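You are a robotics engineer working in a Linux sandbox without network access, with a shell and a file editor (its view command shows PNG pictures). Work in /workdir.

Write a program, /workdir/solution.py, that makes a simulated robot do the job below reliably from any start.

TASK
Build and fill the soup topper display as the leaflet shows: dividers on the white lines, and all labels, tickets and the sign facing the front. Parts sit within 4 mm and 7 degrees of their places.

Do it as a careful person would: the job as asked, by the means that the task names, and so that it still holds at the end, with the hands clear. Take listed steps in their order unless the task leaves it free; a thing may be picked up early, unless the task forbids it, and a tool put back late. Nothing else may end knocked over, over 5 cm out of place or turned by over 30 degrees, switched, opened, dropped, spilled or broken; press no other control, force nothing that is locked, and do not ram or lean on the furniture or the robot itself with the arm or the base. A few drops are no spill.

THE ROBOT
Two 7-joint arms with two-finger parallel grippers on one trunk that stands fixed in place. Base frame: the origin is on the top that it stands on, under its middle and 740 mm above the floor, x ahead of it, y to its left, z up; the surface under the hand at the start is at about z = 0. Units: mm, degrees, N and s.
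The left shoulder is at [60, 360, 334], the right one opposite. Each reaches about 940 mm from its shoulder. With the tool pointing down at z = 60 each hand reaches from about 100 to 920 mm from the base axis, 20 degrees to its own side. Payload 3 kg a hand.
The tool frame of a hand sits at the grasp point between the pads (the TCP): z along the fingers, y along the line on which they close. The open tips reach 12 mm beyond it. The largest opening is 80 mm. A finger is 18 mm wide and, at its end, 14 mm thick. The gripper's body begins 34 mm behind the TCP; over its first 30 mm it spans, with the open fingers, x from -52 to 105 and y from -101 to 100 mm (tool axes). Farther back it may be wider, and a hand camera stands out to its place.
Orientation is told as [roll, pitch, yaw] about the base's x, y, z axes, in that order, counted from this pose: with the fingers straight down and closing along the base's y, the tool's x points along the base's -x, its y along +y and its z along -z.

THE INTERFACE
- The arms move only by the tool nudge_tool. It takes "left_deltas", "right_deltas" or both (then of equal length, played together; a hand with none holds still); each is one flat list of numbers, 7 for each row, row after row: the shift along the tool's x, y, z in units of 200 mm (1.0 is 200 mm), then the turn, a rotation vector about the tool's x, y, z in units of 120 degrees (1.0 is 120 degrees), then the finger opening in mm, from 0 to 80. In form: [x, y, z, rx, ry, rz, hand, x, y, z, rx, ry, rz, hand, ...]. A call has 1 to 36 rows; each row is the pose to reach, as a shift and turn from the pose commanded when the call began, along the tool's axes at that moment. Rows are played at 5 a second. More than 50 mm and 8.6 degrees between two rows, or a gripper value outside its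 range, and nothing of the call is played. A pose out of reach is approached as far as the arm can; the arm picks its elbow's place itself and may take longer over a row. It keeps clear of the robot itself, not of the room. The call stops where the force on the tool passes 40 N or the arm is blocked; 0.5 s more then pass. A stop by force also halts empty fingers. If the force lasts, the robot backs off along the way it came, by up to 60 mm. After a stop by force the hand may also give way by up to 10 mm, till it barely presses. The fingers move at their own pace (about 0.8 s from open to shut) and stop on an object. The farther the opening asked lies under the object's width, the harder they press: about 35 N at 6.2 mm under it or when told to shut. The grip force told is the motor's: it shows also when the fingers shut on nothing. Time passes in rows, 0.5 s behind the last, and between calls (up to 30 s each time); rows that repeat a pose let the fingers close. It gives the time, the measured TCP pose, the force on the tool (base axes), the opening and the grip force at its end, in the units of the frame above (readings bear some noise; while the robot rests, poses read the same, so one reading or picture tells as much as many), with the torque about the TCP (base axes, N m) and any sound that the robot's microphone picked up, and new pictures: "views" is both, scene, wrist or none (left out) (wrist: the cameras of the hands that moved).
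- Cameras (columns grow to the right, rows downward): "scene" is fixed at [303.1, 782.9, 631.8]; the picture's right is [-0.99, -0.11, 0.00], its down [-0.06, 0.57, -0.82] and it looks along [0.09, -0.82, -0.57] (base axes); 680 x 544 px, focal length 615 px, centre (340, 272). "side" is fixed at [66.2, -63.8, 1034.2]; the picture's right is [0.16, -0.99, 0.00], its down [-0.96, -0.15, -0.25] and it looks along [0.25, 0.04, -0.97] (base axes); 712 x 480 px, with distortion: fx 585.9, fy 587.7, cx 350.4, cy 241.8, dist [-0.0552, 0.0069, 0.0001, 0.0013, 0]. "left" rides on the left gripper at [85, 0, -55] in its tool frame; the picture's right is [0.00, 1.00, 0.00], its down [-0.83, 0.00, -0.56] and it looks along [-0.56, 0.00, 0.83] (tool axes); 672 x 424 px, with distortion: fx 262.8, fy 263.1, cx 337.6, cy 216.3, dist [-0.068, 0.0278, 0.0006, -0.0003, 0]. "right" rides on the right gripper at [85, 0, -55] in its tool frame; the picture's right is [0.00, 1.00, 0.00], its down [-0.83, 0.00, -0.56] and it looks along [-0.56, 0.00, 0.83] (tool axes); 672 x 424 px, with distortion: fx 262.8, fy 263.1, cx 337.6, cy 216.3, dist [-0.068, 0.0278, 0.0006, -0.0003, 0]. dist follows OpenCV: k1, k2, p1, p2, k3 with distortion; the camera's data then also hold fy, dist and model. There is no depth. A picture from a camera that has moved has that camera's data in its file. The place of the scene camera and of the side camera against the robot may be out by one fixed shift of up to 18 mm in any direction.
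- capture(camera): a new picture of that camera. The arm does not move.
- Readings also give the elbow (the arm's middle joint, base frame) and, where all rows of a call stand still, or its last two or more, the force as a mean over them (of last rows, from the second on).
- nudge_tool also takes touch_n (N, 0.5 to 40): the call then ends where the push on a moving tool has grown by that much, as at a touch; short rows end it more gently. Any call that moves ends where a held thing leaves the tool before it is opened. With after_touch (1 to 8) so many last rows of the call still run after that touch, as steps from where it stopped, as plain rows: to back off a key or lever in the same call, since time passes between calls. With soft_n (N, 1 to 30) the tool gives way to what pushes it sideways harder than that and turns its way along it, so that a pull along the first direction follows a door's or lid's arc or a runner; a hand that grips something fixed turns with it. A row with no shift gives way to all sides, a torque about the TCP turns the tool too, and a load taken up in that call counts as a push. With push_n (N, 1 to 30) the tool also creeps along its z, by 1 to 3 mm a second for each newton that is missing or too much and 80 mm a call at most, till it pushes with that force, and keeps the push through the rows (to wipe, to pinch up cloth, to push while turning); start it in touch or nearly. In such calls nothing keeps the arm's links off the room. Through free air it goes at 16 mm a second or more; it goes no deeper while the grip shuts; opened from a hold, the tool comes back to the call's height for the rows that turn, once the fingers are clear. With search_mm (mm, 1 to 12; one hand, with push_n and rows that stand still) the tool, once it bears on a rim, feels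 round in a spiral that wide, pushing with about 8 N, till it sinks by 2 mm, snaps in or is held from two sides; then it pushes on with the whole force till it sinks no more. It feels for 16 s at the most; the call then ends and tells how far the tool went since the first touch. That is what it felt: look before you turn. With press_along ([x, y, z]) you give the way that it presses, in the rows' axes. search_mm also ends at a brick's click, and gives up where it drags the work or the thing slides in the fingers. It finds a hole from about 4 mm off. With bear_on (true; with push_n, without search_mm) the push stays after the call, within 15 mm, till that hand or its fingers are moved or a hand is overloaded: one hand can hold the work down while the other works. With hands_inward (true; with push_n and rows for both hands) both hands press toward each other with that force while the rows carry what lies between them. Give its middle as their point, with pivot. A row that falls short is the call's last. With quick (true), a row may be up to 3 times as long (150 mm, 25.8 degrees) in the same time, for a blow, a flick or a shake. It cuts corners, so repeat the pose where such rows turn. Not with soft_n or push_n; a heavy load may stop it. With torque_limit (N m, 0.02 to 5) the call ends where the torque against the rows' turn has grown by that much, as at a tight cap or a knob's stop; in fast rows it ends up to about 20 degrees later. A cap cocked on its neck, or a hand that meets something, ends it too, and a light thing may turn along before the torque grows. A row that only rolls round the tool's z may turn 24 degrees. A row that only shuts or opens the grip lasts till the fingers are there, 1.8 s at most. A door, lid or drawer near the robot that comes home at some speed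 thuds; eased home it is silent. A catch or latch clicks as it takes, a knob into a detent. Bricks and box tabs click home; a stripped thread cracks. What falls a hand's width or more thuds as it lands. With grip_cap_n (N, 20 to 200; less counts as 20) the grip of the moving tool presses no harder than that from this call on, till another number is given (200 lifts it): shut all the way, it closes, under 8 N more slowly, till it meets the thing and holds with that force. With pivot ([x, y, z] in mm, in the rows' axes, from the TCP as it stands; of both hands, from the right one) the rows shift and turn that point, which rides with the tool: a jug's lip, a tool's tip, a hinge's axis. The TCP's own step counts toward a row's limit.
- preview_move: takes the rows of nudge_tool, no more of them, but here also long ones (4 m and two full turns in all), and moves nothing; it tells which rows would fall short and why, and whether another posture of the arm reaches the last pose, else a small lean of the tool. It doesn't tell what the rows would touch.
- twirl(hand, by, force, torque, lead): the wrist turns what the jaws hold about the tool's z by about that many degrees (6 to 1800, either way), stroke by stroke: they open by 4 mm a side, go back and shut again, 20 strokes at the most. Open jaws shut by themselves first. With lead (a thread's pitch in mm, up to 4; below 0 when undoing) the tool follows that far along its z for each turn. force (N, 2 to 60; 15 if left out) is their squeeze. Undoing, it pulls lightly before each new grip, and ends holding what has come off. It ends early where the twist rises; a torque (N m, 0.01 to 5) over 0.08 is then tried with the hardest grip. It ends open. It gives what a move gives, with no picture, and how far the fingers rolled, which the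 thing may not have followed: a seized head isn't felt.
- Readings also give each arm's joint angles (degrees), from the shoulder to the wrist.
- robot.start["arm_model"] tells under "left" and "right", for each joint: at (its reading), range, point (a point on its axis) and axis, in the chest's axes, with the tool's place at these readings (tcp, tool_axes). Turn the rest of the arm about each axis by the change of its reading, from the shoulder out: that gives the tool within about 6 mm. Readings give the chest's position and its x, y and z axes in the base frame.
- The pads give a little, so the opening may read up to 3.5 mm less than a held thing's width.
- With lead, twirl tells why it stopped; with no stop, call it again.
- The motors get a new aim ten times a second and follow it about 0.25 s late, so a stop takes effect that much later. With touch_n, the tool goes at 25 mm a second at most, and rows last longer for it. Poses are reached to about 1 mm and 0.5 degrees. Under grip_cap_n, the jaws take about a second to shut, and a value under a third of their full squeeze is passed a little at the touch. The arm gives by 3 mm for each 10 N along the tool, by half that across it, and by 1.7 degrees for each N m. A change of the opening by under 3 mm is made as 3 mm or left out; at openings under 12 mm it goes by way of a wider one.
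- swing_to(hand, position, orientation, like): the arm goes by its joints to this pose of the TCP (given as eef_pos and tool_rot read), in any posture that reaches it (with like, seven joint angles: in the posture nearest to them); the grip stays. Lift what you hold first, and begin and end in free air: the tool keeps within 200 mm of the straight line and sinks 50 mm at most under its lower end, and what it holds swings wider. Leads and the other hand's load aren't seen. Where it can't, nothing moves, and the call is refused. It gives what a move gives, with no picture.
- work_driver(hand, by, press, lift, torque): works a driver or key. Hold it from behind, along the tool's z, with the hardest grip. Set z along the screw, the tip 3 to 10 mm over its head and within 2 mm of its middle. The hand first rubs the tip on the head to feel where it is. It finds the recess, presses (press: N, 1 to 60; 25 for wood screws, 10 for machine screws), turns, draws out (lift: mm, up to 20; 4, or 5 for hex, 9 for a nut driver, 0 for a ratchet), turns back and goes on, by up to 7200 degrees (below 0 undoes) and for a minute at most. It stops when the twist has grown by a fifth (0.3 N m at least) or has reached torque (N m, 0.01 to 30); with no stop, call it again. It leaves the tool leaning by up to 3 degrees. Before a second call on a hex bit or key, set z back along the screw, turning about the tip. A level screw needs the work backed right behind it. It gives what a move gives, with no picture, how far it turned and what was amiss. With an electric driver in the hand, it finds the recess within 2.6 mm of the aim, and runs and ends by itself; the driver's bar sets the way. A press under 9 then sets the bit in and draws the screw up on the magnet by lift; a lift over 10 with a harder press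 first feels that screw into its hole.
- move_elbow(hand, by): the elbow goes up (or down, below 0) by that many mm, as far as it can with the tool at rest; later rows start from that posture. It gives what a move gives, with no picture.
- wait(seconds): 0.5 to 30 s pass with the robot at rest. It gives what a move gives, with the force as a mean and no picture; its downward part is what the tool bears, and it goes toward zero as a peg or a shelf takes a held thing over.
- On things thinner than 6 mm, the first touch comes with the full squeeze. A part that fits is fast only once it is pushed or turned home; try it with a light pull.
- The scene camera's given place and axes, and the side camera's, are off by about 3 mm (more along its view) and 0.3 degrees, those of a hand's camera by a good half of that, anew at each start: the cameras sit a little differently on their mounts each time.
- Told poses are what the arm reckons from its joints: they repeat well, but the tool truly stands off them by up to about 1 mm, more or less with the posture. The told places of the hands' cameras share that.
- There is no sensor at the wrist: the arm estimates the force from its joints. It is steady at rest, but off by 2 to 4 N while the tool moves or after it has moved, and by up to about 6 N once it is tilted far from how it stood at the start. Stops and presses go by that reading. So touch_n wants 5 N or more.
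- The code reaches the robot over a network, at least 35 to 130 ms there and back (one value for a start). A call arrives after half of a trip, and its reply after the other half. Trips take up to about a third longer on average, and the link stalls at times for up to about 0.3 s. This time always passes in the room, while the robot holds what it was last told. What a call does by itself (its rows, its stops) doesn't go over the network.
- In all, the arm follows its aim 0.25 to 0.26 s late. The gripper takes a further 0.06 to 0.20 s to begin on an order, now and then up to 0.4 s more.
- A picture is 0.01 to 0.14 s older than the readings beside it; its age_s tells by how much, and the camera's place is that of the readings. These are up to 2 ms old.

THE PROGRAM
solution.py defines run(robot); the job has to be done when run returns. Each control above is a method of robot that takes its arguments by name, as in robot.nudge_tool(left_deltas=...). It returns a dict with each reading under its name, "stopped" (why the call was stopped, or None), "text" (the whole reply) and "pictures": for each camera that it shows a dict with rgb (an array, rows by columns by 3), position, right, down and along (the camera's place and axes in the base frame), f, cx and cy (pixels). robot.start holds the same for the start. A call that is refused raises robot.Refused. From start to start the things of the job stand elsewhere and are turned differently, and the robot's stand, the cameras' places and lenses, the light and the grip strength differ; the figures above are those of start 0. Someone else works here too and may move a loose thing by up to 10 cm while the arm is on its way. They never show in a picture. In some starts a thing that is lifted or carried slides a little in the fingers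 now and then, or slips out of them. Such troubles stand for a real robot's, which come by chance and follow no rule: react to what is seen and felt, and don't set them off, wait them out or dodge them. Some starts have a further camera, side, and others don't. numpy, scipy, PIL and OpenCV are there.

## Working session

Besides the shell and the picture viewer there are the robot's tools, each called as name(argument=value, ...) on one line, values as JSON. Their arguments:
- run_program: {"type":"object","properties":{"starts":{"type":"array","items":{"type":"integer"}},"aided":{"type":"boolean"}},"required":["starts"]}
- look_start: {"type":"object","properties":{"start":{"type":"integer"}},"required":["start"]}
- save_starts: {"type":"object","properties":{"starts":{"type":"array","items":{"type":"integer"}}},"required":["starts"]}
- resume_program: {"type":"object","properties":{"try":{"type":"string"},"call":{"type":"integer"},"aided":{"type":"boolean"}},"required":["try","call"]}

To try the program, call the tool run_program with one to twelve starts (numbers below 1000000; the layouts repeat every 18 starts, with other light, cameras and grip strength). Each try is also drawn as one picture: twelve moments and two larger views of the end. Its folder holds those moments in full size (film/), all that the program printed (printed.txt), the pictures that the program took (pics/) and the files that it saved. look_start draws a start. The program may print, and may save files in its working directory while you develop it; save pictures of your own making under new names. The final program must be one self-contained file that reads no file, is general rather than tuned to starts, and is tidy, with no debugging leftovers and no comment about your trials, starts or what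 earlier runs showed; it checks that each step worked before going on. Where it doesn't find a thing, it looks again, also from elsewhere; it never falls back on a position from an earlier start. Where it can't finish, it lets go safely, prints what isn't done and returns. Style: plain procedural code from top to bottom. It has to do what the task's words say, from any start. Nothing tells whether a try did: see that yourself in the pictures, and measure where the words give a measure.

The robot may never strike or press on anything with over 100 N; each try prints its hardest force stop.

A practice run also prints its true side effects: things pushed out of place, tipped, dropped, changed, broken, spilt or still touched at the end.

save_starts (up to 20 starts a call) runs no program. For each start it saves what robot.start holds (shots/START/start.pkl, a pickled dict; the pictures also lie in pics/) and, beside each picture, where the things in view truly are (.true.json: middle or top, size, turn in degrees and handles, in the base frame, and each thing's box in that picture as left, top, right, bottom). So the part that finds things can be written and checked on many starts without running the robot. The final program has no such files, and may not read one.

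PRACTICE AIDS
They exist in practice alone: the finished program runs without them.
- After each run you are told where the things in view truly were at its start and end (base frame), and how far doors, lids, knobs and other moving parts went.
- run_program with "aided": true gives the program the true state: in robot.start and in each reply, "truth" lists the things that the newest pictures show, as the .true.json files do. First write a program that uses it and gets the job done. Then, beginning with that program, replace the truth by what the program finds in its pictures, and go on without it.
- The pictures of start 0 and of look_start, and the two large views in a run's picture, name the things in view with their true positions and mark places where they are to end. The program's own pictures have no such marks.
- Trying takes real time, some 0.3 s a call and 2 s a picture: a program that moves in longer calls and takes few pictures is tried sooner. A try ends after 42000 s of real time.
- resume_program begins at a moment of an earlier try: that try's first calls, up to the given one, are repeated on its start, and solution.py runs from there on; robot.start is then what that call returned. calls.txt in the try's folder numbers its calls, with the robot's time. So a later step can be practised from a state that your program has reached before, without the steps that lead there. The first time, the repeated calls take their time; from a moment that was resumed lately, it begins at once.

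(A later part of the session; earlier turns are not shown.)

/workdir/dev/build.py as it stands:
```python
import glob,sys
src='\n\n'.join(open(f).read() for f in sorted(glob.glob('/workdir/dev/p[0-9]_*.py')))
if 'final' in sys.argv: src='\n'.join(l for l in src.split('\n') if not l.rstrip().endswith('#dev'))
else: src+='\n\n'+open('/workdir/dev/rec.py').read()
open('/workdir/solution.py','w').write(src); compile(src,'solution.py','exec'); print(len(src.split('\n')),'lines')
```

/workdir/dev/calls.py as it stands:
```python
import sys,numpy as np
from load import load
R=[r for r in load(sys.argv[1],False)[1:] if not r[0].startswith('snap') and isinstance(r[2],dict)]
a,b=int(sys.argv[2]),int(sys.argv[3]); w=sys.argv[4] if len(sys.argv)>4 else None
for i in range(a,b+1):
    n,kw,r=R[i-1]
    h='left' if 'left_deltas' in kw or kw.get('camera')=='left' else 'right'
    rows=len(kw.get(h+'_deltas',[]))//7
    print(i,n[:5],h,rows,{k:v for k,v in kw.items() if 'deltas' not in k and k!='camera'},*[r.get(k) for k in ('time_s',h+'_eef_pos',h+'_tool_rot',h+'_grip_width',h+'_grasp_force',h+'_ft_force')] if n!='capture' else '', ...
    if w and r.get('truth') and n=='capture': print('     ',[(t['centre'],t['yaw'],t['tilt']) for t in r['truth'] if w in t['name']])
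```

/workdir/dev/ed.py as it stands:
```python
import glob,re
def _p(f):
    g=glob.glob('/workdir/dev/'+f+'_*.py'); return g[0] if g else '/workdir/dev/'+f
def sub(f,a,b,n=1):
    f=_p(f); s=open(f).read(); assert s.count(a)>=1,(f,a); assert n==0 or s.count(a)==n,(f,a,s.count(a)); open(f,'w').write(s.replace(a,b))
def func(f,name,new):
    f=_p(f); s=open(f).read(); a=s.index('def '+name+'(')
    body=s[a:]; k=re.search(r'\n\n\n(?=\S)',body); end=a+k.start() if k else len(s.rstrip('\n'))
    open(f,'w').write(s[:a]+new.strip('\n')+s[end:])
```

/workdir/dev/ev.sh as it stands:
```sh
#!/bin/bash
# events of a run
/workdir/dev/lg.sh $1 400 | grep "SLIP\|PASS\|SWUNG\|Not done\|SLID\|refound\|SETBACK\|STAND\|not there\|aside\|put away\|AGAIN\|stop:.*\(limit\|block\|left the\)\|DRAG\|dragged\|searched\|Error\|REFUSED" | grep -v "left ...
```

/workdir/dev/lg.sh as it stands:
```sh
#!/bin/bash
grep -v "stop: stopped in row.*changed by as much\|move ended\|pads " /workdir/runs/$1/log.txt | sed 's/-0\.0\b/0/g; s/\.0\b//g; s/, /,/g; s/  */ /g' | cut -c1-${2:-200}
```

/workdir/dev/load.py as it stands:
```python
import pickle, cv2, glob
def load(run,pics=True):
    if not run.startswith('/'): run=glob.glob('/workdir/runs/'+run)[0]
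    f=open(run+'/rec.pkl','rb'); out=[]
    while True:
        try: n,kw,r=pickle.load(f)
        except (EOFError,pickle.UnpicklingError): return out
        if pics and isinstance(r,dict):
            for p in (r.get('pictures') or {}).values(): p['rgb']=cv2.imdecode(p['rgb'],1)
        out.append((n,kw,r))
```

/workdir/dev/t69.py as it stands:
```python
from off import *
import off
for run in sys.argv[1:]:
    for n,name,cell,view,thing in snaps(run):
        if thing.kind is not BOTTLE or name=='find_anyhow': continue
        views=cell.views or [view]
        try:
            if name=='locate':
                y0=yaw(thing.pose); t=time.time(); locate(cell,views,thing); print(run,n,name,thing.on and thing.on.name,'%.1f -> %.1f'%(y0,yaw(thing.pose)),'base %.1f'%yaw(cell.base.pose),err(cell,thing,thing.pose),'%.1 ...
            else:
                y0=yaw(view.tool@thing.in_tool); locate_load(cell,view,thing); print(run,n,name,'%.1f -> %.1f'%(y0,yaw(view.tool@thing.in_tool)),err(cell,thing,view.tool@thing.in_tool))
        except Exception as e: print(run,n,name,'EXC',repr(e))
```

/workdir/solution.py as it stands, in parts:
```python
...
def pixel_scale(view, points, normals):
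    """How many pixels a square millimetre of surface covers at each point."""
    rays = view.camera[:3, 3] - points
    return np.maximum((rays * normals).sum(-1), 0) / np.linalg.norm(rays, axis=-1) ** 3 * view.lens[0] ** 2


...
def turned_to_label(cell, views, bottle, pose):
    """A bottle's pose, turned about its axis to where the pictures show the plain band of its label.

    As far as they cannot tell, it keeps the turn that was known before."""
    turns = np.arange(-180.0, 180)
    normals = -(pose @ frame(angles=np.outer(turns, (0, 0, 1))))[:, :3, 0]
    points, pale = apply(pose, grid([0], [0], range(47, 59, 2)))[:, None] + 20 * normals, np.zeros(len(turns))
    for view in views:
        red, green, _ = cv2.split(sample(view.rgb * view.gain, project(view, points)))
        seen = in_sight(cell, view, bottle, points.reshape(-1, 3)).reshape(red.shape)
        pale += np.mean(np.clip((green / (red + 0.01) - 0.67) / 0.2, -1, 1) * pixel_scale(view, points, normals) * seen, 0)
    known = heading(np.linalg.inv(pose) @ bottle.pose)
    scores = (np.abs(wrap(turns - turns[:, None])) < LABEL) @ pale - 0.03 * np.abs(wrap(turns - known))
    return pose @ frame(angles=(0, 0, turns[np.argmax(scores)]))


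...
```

```bash
cd /workdir/dev && python3 - <<'E'
from ed import *
sub('p4','''        pale += np.mean(np.clip((green / (red + 0.01) - 0.67) / 0.2, -1, 1) * pixel_scale(view, points, normals) * seen, 0)
''','''        lit = np.clip((green - 0.45) / 0.3, 0, 1)  # in deep shade the oil is as grey as the label
        shown = np.clip((green / (red + 0.01) - 0.67) / 0.2, -1, lit)
        pale += np.mean(shown * seen * pixel_scale(view, points, normals), 0)
''')
E
cd /workdir && python3 dev/build.py && cp solution.py dev/old/v029.py && cd dev && OMP_NUM_THREADS=1 python3 t69.py 022_start19 | cut -c13-100
```

```text
2560 lines
359 locate None -107.6 -> -114.3 base -0.2 ERR [0.6, 0.7, -0.0] 0.7 tilt 0.0/0 0.1s
366 locate_load -0.6 -> -1.6 ERR [-1.4, 1.0, -0.2] 1.4 tilt 0.3/1
368 locate_load 0.2 -> 0.2 ERR [-0.8, 0.5, -0.6] 1.2 tilt 0.5/0
370 locate_load 0.1 -> 0.1 ERR [-0.9, 0.7, 0.2] 2.1 tilt 0.2/1
375 locate base -0.2 -> -1.6 base -0.2 ERR [-1.0, 0.4, -2.0] 0.4 tilt 0.3/0 0.2s
381 locate base 0.5 -> -3.0 base -0.2 ERR [-0.2, 0.0, -2.3] -1.0 tilt 0.7/0 0.4s
388 locate None -16.8 -> -23.2 base -0.2 ERR [0.4, -0.7, -0.0] -1.2 tilt 0.0/0 0.1s
396 locate_load -0.1 -> 0.9 ERR [1.1, -0.6, 0.1] -1.1 tilt 0.2/1
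398 locate_load -0.2 -> 1.8 ERR [0.5, -1.0, 0.2] -1.2 tilt 0.4/1
404 locate base -0.2 -> 0.0 base -0.2 ERR [0.5, -0.2, -0.5] -3.0 tilt 0.2/0 0.2s
411 locate base -1.2 -> -2.1 base -0.3 ERR [1.4, -0.5, -0.8] -0.1 tilt 1.1/0 0.5s
411 locate base -6.0 -> 2.5 base -0.3 ERR [1.5, -0.5, -1.2] -0.5 tilt 1.2/0 0.5s
415 locate base 5.0 -> 10.5 base -0.2 ERR [0.7, 0.1, -0.9] 7.5 tilt 0.5/0 0.2s
423 locate_load 0.0 -> -4.0 ERR [0.7, 0.2, -0.7] 0.0 tilt 0.2/0
425 locate_load -0.2 -> 0.8 ERR [0.3, 0.3, -0.4] -1.2 tilt 0.5/0
431 locate base -0.1 -> -0.3 base -0.1 ERR [1.2, 0.4, -1.1] -2.3 tilt 0.2/0 0.2s
437 locate base -1.2 -> -2.4 base -0.3 ERR [1.4, -0.5, -0.8] -0.4 tilt 0.9/0 0.4s
437 locate base 2.2 -> 2.4 base -0.3 ERR [2.5, -0.5, -1.3] 0.4 tilt 1.0/0 0.4s
469 locate base -1.4 -> -2.7 base -0.3 ERR [1.2, -0.5, -1.0] -0.7 tilt 0.7/0 0.4s
469 locate base 3.8 -> 2.2 base -0.3 ERR [2.3, -0.6, -1.3] 0.2 tilt 1.1/0 0.4s
```

run_program(starts=[72,40,56,49,61,42])

```text
start 72: the program ran to its end; ended at 637 s after 420 calls; force stops 0; side effects: none; picture: runs/029_start72/film.png
truly, at the start (base frame, mm): lane divider middle [386.0, 326.0, 29.0], turned -103.0 degrees; lane divider middle [376.0, 285.0, 29.0], turned -103.0 degrees; lane divider middle [366.0, 245.0, 29.0], turned -103.0 degrees; lane divider middle [356.0, 204.0, 29.0], turned -103.0 degrees; header sign middle [469.0, 242.0, 83.0], turned -103.0 degrees; herb salt carton middle [168.0, -29.0, 31.0], turned -150.0 degrees; herb salt carton middle [475.0, -167.0, 31.0], turned 131.0 degrees; green price ticket middle [276.0, 288.0, 30.0], turned -103.0 degrees; crouton carton middle [248.0, -295.0, 46.0], turned 62.0 degrees; crouton carton middle [300.0, -197.0, 46.0], turned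 105.0 degrees; yellow price ticket middle [290.0, 349.0, 30.0], turned -103.0 degrees; chili oil bottle middle [573.0, -309.0, 53.0], turned 93.0 degrees; chili oil bottle middle [113.0, -164.0, 53.0], turned 137.0 degrees; red price ticket middle [261.0, 227.0, 30.0], turned -103.0 degrees; parts block middle [371.0, 265.0, 18.0], turned -103.0 degrees; leaflet middle [632.0, 41.0, 133.0], turned -91.0 degrees
truly, at the end (base frame, mm): lane divider middle [367.0, -64.0, 31.0], turned -90.0 degrees; lane divider middle [367.0, -28.0, 31.0], turned -90.0 degrees; lane divider middle [367.0, 32.0, 31.0], turned -90.0 degrees; lane divider middle [368.0, 80.0, 31.0], turned -90.0 degrees; header sign middle [441.0, 8.0, 85.0], turned -90.0 degrees; herb salt carton middle [345.0, -47.0, 43.0], turned -90.0 degrees; herb salt carton middle [390.0, -46.0, 43.0], turned -90.0 degrees; green price ticket middle [290.0, -46.0, 32.0], turned -90.0 degrees; crouton carton middle [346.0, 3.0, 58.0], turned -90.0 degrees; crouton carton middle [389.0, 2.0, 58.0], turned -90.0 degrees; yellow price ticket middle [289.0, 2.0, 32.0], turned -90.0 degrees; chili oil bottle middle [347.0, 56.0, 65.0], turned -90.0 degrees; chili oil bottle middle [388.0, 55.0, 65.0], turned -88.0 degrees; red price ticket middle [288.0, 56.0, 32.0], turned -90.0 degrees; drying board middle [248.0, 800.0, 20.0], turned -90.0 degrees

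start 40: the program ran to its end; ended at 673 s after 483 calls; force stops 0; side effects: none; picture: runs/029_start40/film.png
truly, at the start (base frame, mm): lane divider middle [315.0, 309.0, 29.0], turned -94.0 degrees; lane divider middle [312.0, 267.0, 29.0], turned -94.0 degrees; lane divider middle [309.0, 225.0, 29.0], turned -94.0 degrees; lane divider middle [306.0, 183.0, 29.0], turned -94.0 degrees; header sign middle [411.0, 239.0, 83.0], turned -94.0 degrees; herb salt carton middle [514.0, -332.0, 31.0], turned -87.0 degrees; herb salt carton middle [399.0, -321.0, 31.0], turned -29.0 degrees; green price ticket middle [213.0, 252.0, 30.0], turned -94.0 degrees; crouton carton middle [208.0, -311.0, 46.0], turned 161.0 degrees; crouton carton middle [306.0, -343.0, 46.0], turned 135.0 degrees; yellow price ticket middle [217.0, 315.0, 30.0], turned -94.0 degrees; chili oil bottle middle [392.0, -224.0, 53.0], turned 13.0 degrees; chili oil bottle middle [275.0, 41.0, 53.0], turned 2.0 degrees; red price ticket middle [209.0, 189.0, 30.0], turned -94.0 degrees; leaflet middle [641.0, 103.0, 133.0], turned -87.0 degrees; parts block middle [311.0, 246.0, 18.0], turned -94.0 degrees
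truly, at the end (base frame, mm): lane divider middle [418.0, -64.0, 31.0], turned -90.0 degrees; lane divider middle [417.0, -28.0, 31.0], turned -90.0 degrees; lane divider middle [418.0, 32.0, 31.0], turned -90.0 degrees; lane divider middle [417.0, 80.0, 31.0], turned 90.0 degrees; header sign middle [493.0, 8.0, 85.0], turned -90.0 degrees; herb salt carton middle [439.0, -46.0, 43.0], turned -90.0 degrees; herb salt carton middle [396.0, -46.0, 43.0], turned -90.0 degrees; green price ticket middle [339.0, -46.0, 32.0], turned -90.0 degrees; crouton carton middle [396.0, 2.0, 58.0], turned -90.0 degrees; crouton carton middle [439.0, 1.0, 58.0], turned -90.0 degrees; yellow price ticket middle [339.0, 3.0, 32.0], turned -90.0 degrees; chili oil bottle middle [439.0, 56.0, 65.0], turned -89.0 degrees; chili oil bottle middle [397.0, 56.0, 65.0], turned -91.0 degrees; red price ticket middle [339.0, 56.0, 32.0], turned -90.0 degrees

start 56: the program ran to its end; ended at 669 s after 476 calls; force stops 0; side effects: none; picture: runs/029_start56/film.png
truly, at the start (base frame, mm): lane divider middle [288.0, 349.0, 29.0], turned -56.0 degrees; lane divider middle [311.0, 314.0, 29.0], turned -56.0 degrees; lane divider middle [334.0, 279.0, 29.0], turned -56.0 degrees; lane divider middle [358.0, 244.0, 29.0], turned -56.0 degrees; header sign middle [407.0, 352.0, 83.0], turned -56.0 degrees; herb salt carton middle [575.0, -325.0, 31.0], turned -23.0 degrees; herb salt carton middle [211.0, -137.0, 31.0], turned -152.0 degrees; green price ticket middle [241.0, 243.0, 30.0], turned -56.0 degrees; crouton carton middle [367.0, -137.0, 46.0], turned -167.0 degrees; crouton carton middle [199.0, -234.0, 46.0], turned 144.0 degrees; yellow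 price ticket middle [206.0, 295.0, 30.0], turned -56.0 degrees; chili oil bottle middle [421.0, -335.0, 53.0], turned -172.0 degrees; chili oil bottle middle [319.0, -334.0, 53.0], turned -77.0 degrees; red price ticket middle [276.0, 190.0, 30.0], turned -56.0 degrees; leaflet middle [593.0, 35.0, 133.0], turned -88.0 degrees; parts block middle [323.0, 297.0, 18.0], turned -56.0 degrees
truly, at the end (base frame, mm): lane divider middle [368.0, -64.0, 31.0], turned -90.0 degrees; lane divider middle [369.0, -28.0, 31.0], turned -90.0 degrees; lane divider middle [368.0, 32.0, 31.0], turned -90.0 degrees; lane divider middle [368.0, 80.0, 31.0], turned -90.0 degrees; header sign middle [443.0, 8.0, 85.0], turned -90.0 degrees; herb salt carton middle [390.0, -45.0, 43.0], turned -90.0 degrees; herb salt carton middle [347.0, -46.0, 43.0], turned -90.0 degrees; green price ticket middle [289.0, -46.0, 32.0], turned -90.0 degrees; crouton carton middle [389.0, 2.0, 58.0], turned -90.0 degrees; crouton carton middle [346.0, 1.0, 58.0], turned -90.0 degrees; yellow price ticket middle [289.0, 3.0, 32.0], turned -90.0 degrees; chili oil bottle middle [391.0, 56.0, 65.0], turned -89.0 degrees; chili oil bottle middle [347.0, 55.0, 65.0], turned -90.0 degrees; red price ticket middle [288.0, 56.0, 32.0], turned -90.0 degrees; drying board middle [248.0, 800.0, 20.0], turned -90.0 degrees

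start 49: the program ran to its end; ended at 778 s after 514 calls; force stops 0; side effects: none; picture: runs/029_start49/film.png
truly, at the start (base frame, mm): lane divider middle [315.0, 336.0, 29.0], turned -81.0 degrees; lane divider middle [321.0, 294.0, 29.0], turned -81.0 degrees; lane divider middle [327.0, 253.0, 29.0], turned -81.0 degrees; lane divider middle [334.0, 211.0, 29.0], turned -81.0 degrees; header sign middle [423.0, 289.0, 83.0], turned -81.0 degrees; herb salt carton middle [167.0, -133.0, 31.0], turned -88.0 degrees; herb salt carton middle [336.0, -330.0, 31.0], turned 93.0 degrees; green price ticket middle [227.0, 259.0, 30.0], turned -81.0 degrees; crouton carton middle [247.0, -138.0, 46.0], turned 22.0 degrees; crouton carton middle [553.0, -286.0, 46.0], turned -26.0 degrees; yellow price ticket middle [218.0, 321.0, 30.0], turned -81.0 degrees; chili oil bottle middle [292.0, -217.0, 53.0], turned 58.0 degrees; chili oil bottle middle [374.0, -218.0, 53.0], turned 111.0 degrees; red price ticket middle [237.0, 196.0, 30.0], turned -81.0 degrees; leaflet middle [612.0, 20.0, 133.0], turned -95.0 degrees; display base middle [368.0, 8.0, 20.0], turned -90.0 degrees
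truly, at the end (base frame, mm): lane divider middle [367.0, -64.0, 31.0], turned -90.0 degrees; lane divider middle [367.0, -28.0, 31.0], turned -90.0 degrees; lane divider middle [367.0, 32.0, 31.0], turned -90.0 degrees; lane divider middle [367.0, 80.0, 31.0], turned -90.0 degrees; header sign middle [443.0, 8.0, 85.0], turned -90.0 degrees; herb salt carton middle [390.0, -46.0, 43.0], turned -90.0 degrees; herb salt carton middle [347.0, -46.0, 43.0], turned -90.0 degrees; green price ticket middle [289.0, -46.0, 32.0], turned -90.0 degrees; crouton carton middle [390.0, 2.0, 58.0], turned -90.0 degrees; crouton carton middle [347.0, 4.0, 58.0], turned -90.0 degrees; yellow price ticket middle [289.0, 3.0, 32.0], turned -90.0 degrees; chili oil bottle middle [347.0, 56.0, 65.0], turned -92.0 degrees; chili oil bottle middle [389.0, 56.0, 65.0], turned -91.0 degrees; red price ticket middle [289.0, 56.0, 32.0], turned -90.0 degrees; drying board middle [248.0, 800.0, 20.0], turned -90.0 degrees

start 61: the program ran to its end; ended at 695 s after 466 calls; force stops 0; side effects: none; picture: runs/029_start61/film.png
truly, at the start (base frame, mm): lane divider middle [413.0, 301.0, 29.0], turned -103.0 degrees; lane divider middle [404.0, 260.0, 29.0], turned -103.0 degrees; lane divider middle [395.0, 219.0, 29.0], turned -103.0 degrees; lane divider middle [385.0, 178.0, 29.0], turned -103.0 degrees; header sign middle [497.0, 217.0, 83.0], turned -103.0 degrees; herb salt carton middle [544.0, -177.0, 31.0], turned -97.0 degrees; herb salt carton middle [213.0, -276.0, 31.0], turned 73.0 degrees; green price ticket middle [304.0, 261.0, 30.0], turned -103.0 degrees; crouton carton middle [246.0, -67.0, 46.0], turned -108.0 degrees; crouton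 carton middle [313.0, -281.0, 46.0], turned 171.0 degrees; yellow price ticket middle [318.0, 323.0, 30.0], turned -103.0 degrees; chili oil bottle middle [460.0, -260.0, 53.0], turned 49.0 degrees; chili oil bottle middle [314.0, -167.0, 53.0], turned -114.0 degrees; red price ticket middle [290.0, 200.0, 30.0], turned -103.0 degrees; leaflet middle [667.0, 87.0, 133.0], turned -88.0 degrees; display base middle [418.0, 8.0, 20.0], turned -90.0 degrees
truly, at the end (base frame, mm): lane divider middle [417.0, -64.0, 31.0], turned -90.0 degrees; lane divider middle [417.0, -28.0, 31.0], turned -90.0 degrees; lane divider middle [418.0, 33.0, 31.0], turned -90.0 degrees; lane divider middle [418.0, 80.0, 31.0], turned -90.0 degrees; header sign middle [492.0, 9.0, 85.0], turned -90.0 degrees; herb salt carton middle [440.0, -45.0, 43.0], turned -90.0 degrees; herb salt carton middle [397.0, -46.0, 43.0], turned -90.0 degrees; green price ticket middle [339.0, -46.0, 32.0], turned -90.0 degrees; crouton carton middle [396.0, 2.0, 58.0], turned -90.0 degrees; crouton carton middle [439.0, 3.0, 58.0], turned -90.0 degrees; yellow price ticket middle [339.0, 2.0, 32.0], turned -90.0 degrees; chili oil bottle middle [397.0, 56.0, 65.0], turned -89.0 degrees; chili oil bottle middle [440.0, 55.0, 65.0], turned -92.0 degrees; red price ticket middle [339.0, 57.0, 32.0], turned -90.0 degrees; drying board middle [298.0, 800.0, 20.0], turned -90.0 degrees; cover plate middle [243.0, 840.0, 15.0], turned -90.0 degrees

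start 42: the program ran to its end; ended at 692 s after 459 calls; force stops 0; side effects: none; picture: runs/029_start42/film.png
truly, at the start (base frame, mm): lane divider middle [345.0, 237.0, 29.0], turned -91.0 degrees; lane divider middle [344.0, 195.0, 29.0], turned -91.0 degrees; lane divider middle [343.0, 153.0, 29.0], turned -91.0 degrees; lane divider middle [342.0, 111.0, 29.0], turned -91.0 degrees; header sign middle [444.0, 172.0, 83.0], turned -91.0 degrees; herb salt carton middle [316.0, -421.0, 31.0], turned 174.0 degrees; herb salt carton middle [467.0, -278.0, 31.0], turned -153.0 degrees; green price ticket middle [246.0, 176.0, 30.0], turned -91.0 degrees; crouton carton middle [486.0, -361.0, 46.0], turned -52.0 degrees; crouton carton middle [169.0, -227.0, 46.0], turned -100.0 degrees; yellow price ticket middle [247.0, 239.0, 30.0], turned -91.0 degrees; chili oil bottle middle [349.0, -192.0, 53.0], turned 6.0 degrees; chili oil bottle middle [344.0, -319.0, 53.0], turned -36.0 degrees; red price ticket middle [244.0, 114.0, 30.0], turned -91.0 degrees; leaflet middle [585.0, 32.0, 133.0], turned -88.0 degrees; parts block middle [344.0, 174.0, 18.0], turned -91.0 degrees
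truly, at the end (base frame, mm): lane divider middle [368.0, -114.0, 31.0], turned 90.0 degrees; lane divider middle [368.0, -77.0, 31.0], turned 90.0 degrees; lane divider middle [368.0, -18.0, 31.0], turned -90.0 degrees; lane divider middle [367.0, 30.0, 31.0], turned -90.0 degrees; header sign middle [444.0, -42.0, 85.0], turned -90.0 degrees; herb salt carton middle [347.0, -96.0, 43.0], turned -90.0 degrees; herb salt carton middle [390.0, -95.0, 43.0], turned -90.0 degrees; green price ticket middle [289.0, -96.0, 32.0], turned -90.0 degrees; crouton carton middle [389.0, -46.0, 58.0], turned -90.0 degrees; crouton carton middle [347.0, -47.0, 58.0], turned -90.0 degrees; yellow price ticket middle [288.0, -47.0, 32.0], turned -90.0 degrees; chili oil bottle middle [390.0, 7.0, 65.0], turned -89.0 degrees; chili oil bottle middle [346.0, 6.0, 65.0], turned -89.0 degrees; red price ticket middle [289.0, 6.0, 32.0], turned -90.0 degrees; drying board middle [248.0, 750.0, 20.0], turned -90.0 degrees
```

```bash
cd /workdir && for r in 72 40 56 49 61 42; do echo "== $r"; dev/ev.sh 029_start$r 140; cat runs/029_start$r/printed.txt | head -3; done
```

```text
== 72
[149] searched: [0.4,-0.1,0.1] [-0.6,-0.3,2.2]
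[395] held sign 1 SLID [-1,3,3]
[400] held sign 1 SLID [0,1,2]
== 40
[123] SLIDE right [309.8,226.8,25,0,0,-3.8] [365.4,227.6,25,0,0,-15.8]
[191] aside: chili bottle [275.4,40.3,0]
[231] searched: [0.1,2.5,0.8] [-0.5,-1.6,0.6]
[244] SLIDE right [364.1,229.2,25,0,0,-15.6] [309.4,228.3,25,0,0,-4]
[361] SETBACK the left hand was stopped
[401] SETBACK there is no clear way for the left hand
== 56
[68] aside: crouton carton [366.4,-136.9,0]
[159] REFUSED swing_to it found no way there; nothing moved
[181] SLIDE right [334.6,279.1,25,0,0,33.4] [354.6,264.1,25,0,0,33.4]
[213] searched: [0.2,0.1,0.3] [-0.9,-1.4,0.5]
[455] held sign 1 SLID [-2,3,2]
== 49
[123] SLIDE right [327.6,254,25,0,0,9] [371.8,225.2,25,0,0,21]
[152] aside: crouton carton [247.9,-136.3,0]
[167] stop 3 (left hand): the held thing left the tool; the commanded pose is now the measured one
[167] SLIP crouton carton [247.6,-137.3,108.5] 33.6
[183] refound crouton carton [248,-136.7,45.9] up [0,0,1] None 
[205] searched: [-0.6,-0.3,-0.7] [0.5,-0.7,2.8]
[276] SLIDE right [371.1,229.8,25,0,0,21.2] [327.3,258.3,25,0,0,9]
[312] REFUSED swing_to it found no way there; nothing moved
[384] stop 12 (right hand): the held thing left the tool; the commanded pose is now the measured one
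[384] SLIP crouton carton [425.3,-108,123.2] 31
[399] refound crouton carton [451.2,-143.4,47.4] up [0,0,1] None 
== 61
[55] held divider 1 SLID [0,13,0]
[57] held divider 2 SLID [0,13,0]
[147] held yellow ticket 1 SLID [-1,15,0]
[149] held yellow ticket 2 SLID [-1,15,-1]
[165] aside: crouton carton [246.2,-68,0]
[249] stop 4 (right hand): the held thing left the tool; the commanded pose is now the measured one
[249] SLIP herb carton [516.7,-141,57.8] 3.2
[266] refound herb carton [543.7,-176.7,31.3] up [0,0,1] None 
[439] held sign 1 SLID [-1,-1,3]
== 42
[201] searched: [-0.1,3,0.7] [-0.1,0.5,1.2]
[235] aside: chili bottle [349.8,-191.8,0]
[440] held sign 1 SLID [-1,2,3]
```

View /workdir/runs/029_start49/film.png

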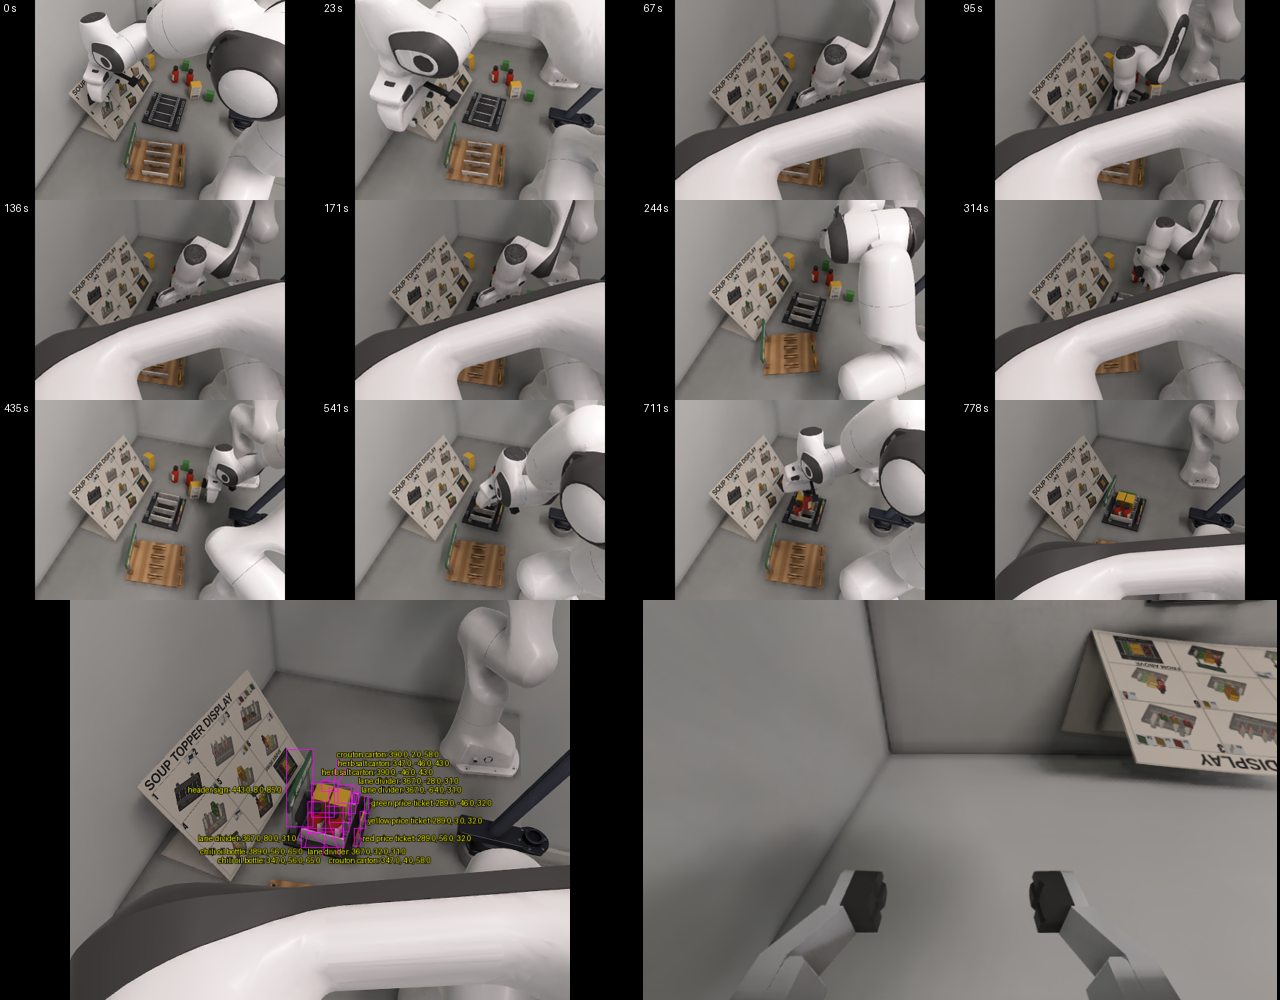

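```bash
cd /workdir && dev/lg.sh 029_start40 220 | awk -F'[][]' '$2>=345 && $2<=415' | grep -v "display\| base \[" | head -50; python3 dev/calls.py 029_start40 355 365 | cut -c1-260
```

```text
[345] preview: 19 left hand would fall short: row 6,7,8 (row 6: the arm would meet the robot's body; short by 10 mm and 0 degrees; another posture of the arm reaches the last pose)
[346] preview: 8 left hand would fall short: row 6,7,8 (row 6: the arm would meet the robot's body; short by 10 mm and 0 degrees; no clear posture reaches the last pose from here; i
[347] preview: 8 left hand would fall short: row 6,7,8 (row 6: the arm would meet the robot's body; short by 10 mm and 0 degrees; no clear posture reaches the last pose from here; i
[348] preview: 8 left hand would fall short: row 6,7,8 (row 6: the arm would meet the robot's body; short by 10 mm and 0 degrees; no clear posture reaches the last pose from here; i
[348] try crouton carton left [209.1,-310.6,84,0,-20,-108.6] [396.9,1.4,95.5,-0.1,-20.1,0.1] width 52 cost 90.8 room 6.7
[348] arm cannot follow left [396.9,1.4,169.5] [136,63,-85,158,65,-20,10] 315.1
[348] arm cannot follow left [396.9,1.4,169.5] [114,-17,-70,141,-74,32,106] 292.1
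[349] preview: 19 left hand would fall short: row 6,7,8 (row 6: the arm would meet the robot's body; short by 8 mm and 0 degrees; another posture of the arm reaches the last pose)
[350] preview: 8 left hand would fall short: row 6,7,8 (row 6: the arm would meet the robot's body; short by 8 mm and 0 degrees; no clear posture reaches the last pose from here; it
[351] preview: 8 left hand would fall short: row 6,7,8 (row 6: the arm would meet the robot's body; short by 8 mm and 0 degrees; no clear posture reaches the last pose from here; it
[352] preview: 8 left hand would fall short: row 6,7,8 (row 6: the arm would meet the robot's body; short by 8 mm and 0 degrees; no clear posture reaches the last pose from here; it
[352] try crouton carton left [209.1,-310.6,84,0,10,-288.6] [396.9,1.4,95.5,0.1,10.1,-179.9] width 52 cost 97.3 room 7.5
[352] arm cannot follow left [296.6,-260.6,149.6] [41,33,28,107,-16,36,-201] 182.4
[352] arm cannot follow left [294.4,-273.1,148.4] [35,37,35,104,-22,38,-206] 184.4
[353] preview: 28 left hand would fall short: row 15,16,17 (row 15: the arm would meet the robot's body; short by 10 mm and 0 degrees; another posture of the arm reaches the last pos
[353] arm cannot follow left [296.6,-260.6,149.6] [41,33,28,107,-16,36,-201] 182.4
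[353] arm cannot follow left [294.4,-273.1,148.4] [35,37,35,104,-22,38,-206] 184.4
[354] preview: 17 left hand would fall short: row 15,16,17 (row 15: the arm would meet the robot's body; short by 10 mm and 0 degrees; no clear posture reaches the last pose from her
[354] try crouton carton left [209.1,-310.6,84,0,20,-288.6] [396.9,1.4,95.5,0.1,20.1,-179.9] width 52 cost 101.3 room 6.7
[354] arm cannot follow left [293.7,-253.4,147.8] [32,32,35,115,-18,22,-202] 203.4
[354] arm cannot follow left [294.6,-254.2,147.8] [29,34,39,114,-23,23,-198] 208.5
[354] arm cannot follow left [291.5,-265.5,146.5] [19,43,50,110,-36,29,-200] 222.2
[354] arm cannot follow left [293.7,-253.4,147.8] [32,32,35,115,-18,22,-202] 203.4
[354] arm cannot follow left [294.6,-254.2,147.8] [29,34,39,114,-23,23,-198] 208.5
[354] arm cannot follow left [291.5,-265.5,146.5] [19,43,50,110,-36,29,-200] 222.2
[354] try crouton carton left [209.1,-310.6,84,0,30,-288.6] [396.9,1.4,95.5,0.1,30.1,-179.9] width 52 cost 107 room 5.9
[354] arm cannot follow left [288.6,-258.9,143.5] [15,44,50,116,-33,15,-205] 234.5
[354] arm cannot follow left [288.6,-258.9,143.5] [14,46,52,116,-37,16,-202] 238.9
[355] preview: 28 left hand would fall short: row 16,17 (row 16: the arm would meet the robot's body; short by 16 mm and 0 degrees; another posture of the arm reaches the last pose)
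[355] arm cannot follow left [288.6,-258.9,143.5] [15,44,50,116,-33,15,-205] 234.5
[355] arm cannot follow left [288.6,-258.9,143.5] [14,46,52,116,-37,16,-202] 238.9
[356] preview: 17 left hand would fall short: row 16,17 (row 16: the arm would meet the robot's body; short by 16 mm and 0 degrees; no clear posture reaches the last pose from here; i
[356] try crouton carton left [209.1,-310.6,84,0,-30,-108.6] [396.9,1.4,95.5,-0.1,-30.1,0.1] width 52 cost 109.6 room 5.9
[360] crouton carton [206.5,-313.3,0] -109 support 1.00 match 0.90 14955 
[361] text: left hand out of reach,approached as far as the arm can: row 3 (row 3: the arm would meet the robot's body; short by 5 mm and 0 degrees)
[361] SETBACK the left hand was stopped
[363] STEP crouton carton [-21.5,-6] 512.7 
[363] try crouton carton left [206.5,-313.3,84,0,-10,-109] [396.9,1.4,95.5,-0.1,-10.1,0.1] width 52 cost 78.4 room 7.5
[364] preview: 17 left hand would fall short: row 4,5,6 (row 4: the arm would meet the robot's body; short by 10 mm and 0 degrees; another posture of the arm reaches the last pose)
[365] preview: 17 left hand would fall short: row 4,5,6 (row 4: the arm would meet the robot's body; short by 10 mm and 0 degrees; another posture of the arm reaches the last pose)
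[366] preview: 17 left hand would fall short: row 4,5,6 (row 4: the arm would meet the robot's body; short by 10 mm and 0 degrees; another posture of the arm reaches the last pose)
[367] preview: 6 left hand would fall short: row 4,5,6 (row 4: the arm would meet the robot's body; short by 10 mm and 0 degrees; no clear posture reaches the last pose from here; i
[368] preview: 6 left hand would fall short: row 4,5,6 (row 4: the arm would meet the robot's body; short by 10 mm and 0 degrees; no clear posture reaches the last pose from here; i
[369] preview: 6 left hand would fall short: row 4,5,6 (row 4: the arm would meet the robot's body; short by 10 mm and 0 degrees; no clear posture reaches the last pose from here; i
[369] try crouton carton left [206.5,-313.3,84,0,-20,-109] [396.9,1.4,95.5,-0.1,-20.1,0.1] width 52 cost 95.3 room 6.7
[370] preview: 17 left hand would fall short: row 4,5,6 (row 4: the arm would meet the robot's body; short by 9 mm and 0 degrees; another posture of the arm reaches the last pose)
[371] preview: 17 left hand would fall short: row 4,5,6 (row 4: the arm would meet the robot's body; short by 9 mm and 0 degrees; another posture of the arm reaches the last pose)
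[372] preview: 17 left hand would fall short: row 4,5,6 (row 4: the arm would meet the robot's body; short by 9 mm and 0 degrees; another posture of the arm reaches the last pose)
[373] preview: 6 left hand would fall short: row 4,5,6 (row 4: the arm would meet the robot's body; short by 9 mm and 0 degrees; no clear posture reaches the last pose from here; it
[374] preview: 6 left hand would fall short: row 4,5,6 (row 4: the arm would meet the robot's body; short by 9 mm and 0 degrees; no clear posture reaches the last pose from here; it
355 previ left 28 {} None None None None None None 
356 previ left 17 {} None None None None None None 
357 previ left 19 {} None None None None None None 
358 previ left 5 {} None None None None None None 
359 nudge left 16 {} 510.0 [215.6, -291.6, 143.2] [-0.3, -30.0, -108.5] 66.2 0.0 [2.3, -1.0, 2.7] 
360 captu left 0 {} 
361 nudge left 4 {} 511.4 [207.0, -310.7, 112.0] [0.2, -29.8, -109.2] 66.2 0.2 [3.5, -1.5, 0.9] 
362 previ left 1 {} None None None None None None 
363 nudge left 3 {} 512.7 [207.1, -310.5, 150.2] [0.2, -29.8, -109.2] 66.2 0.2 [3.0, -2.1, -0.6] 
364 previ left 17 {} None None None None None None 
365 previ left 17 {} None None None None None None 
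```

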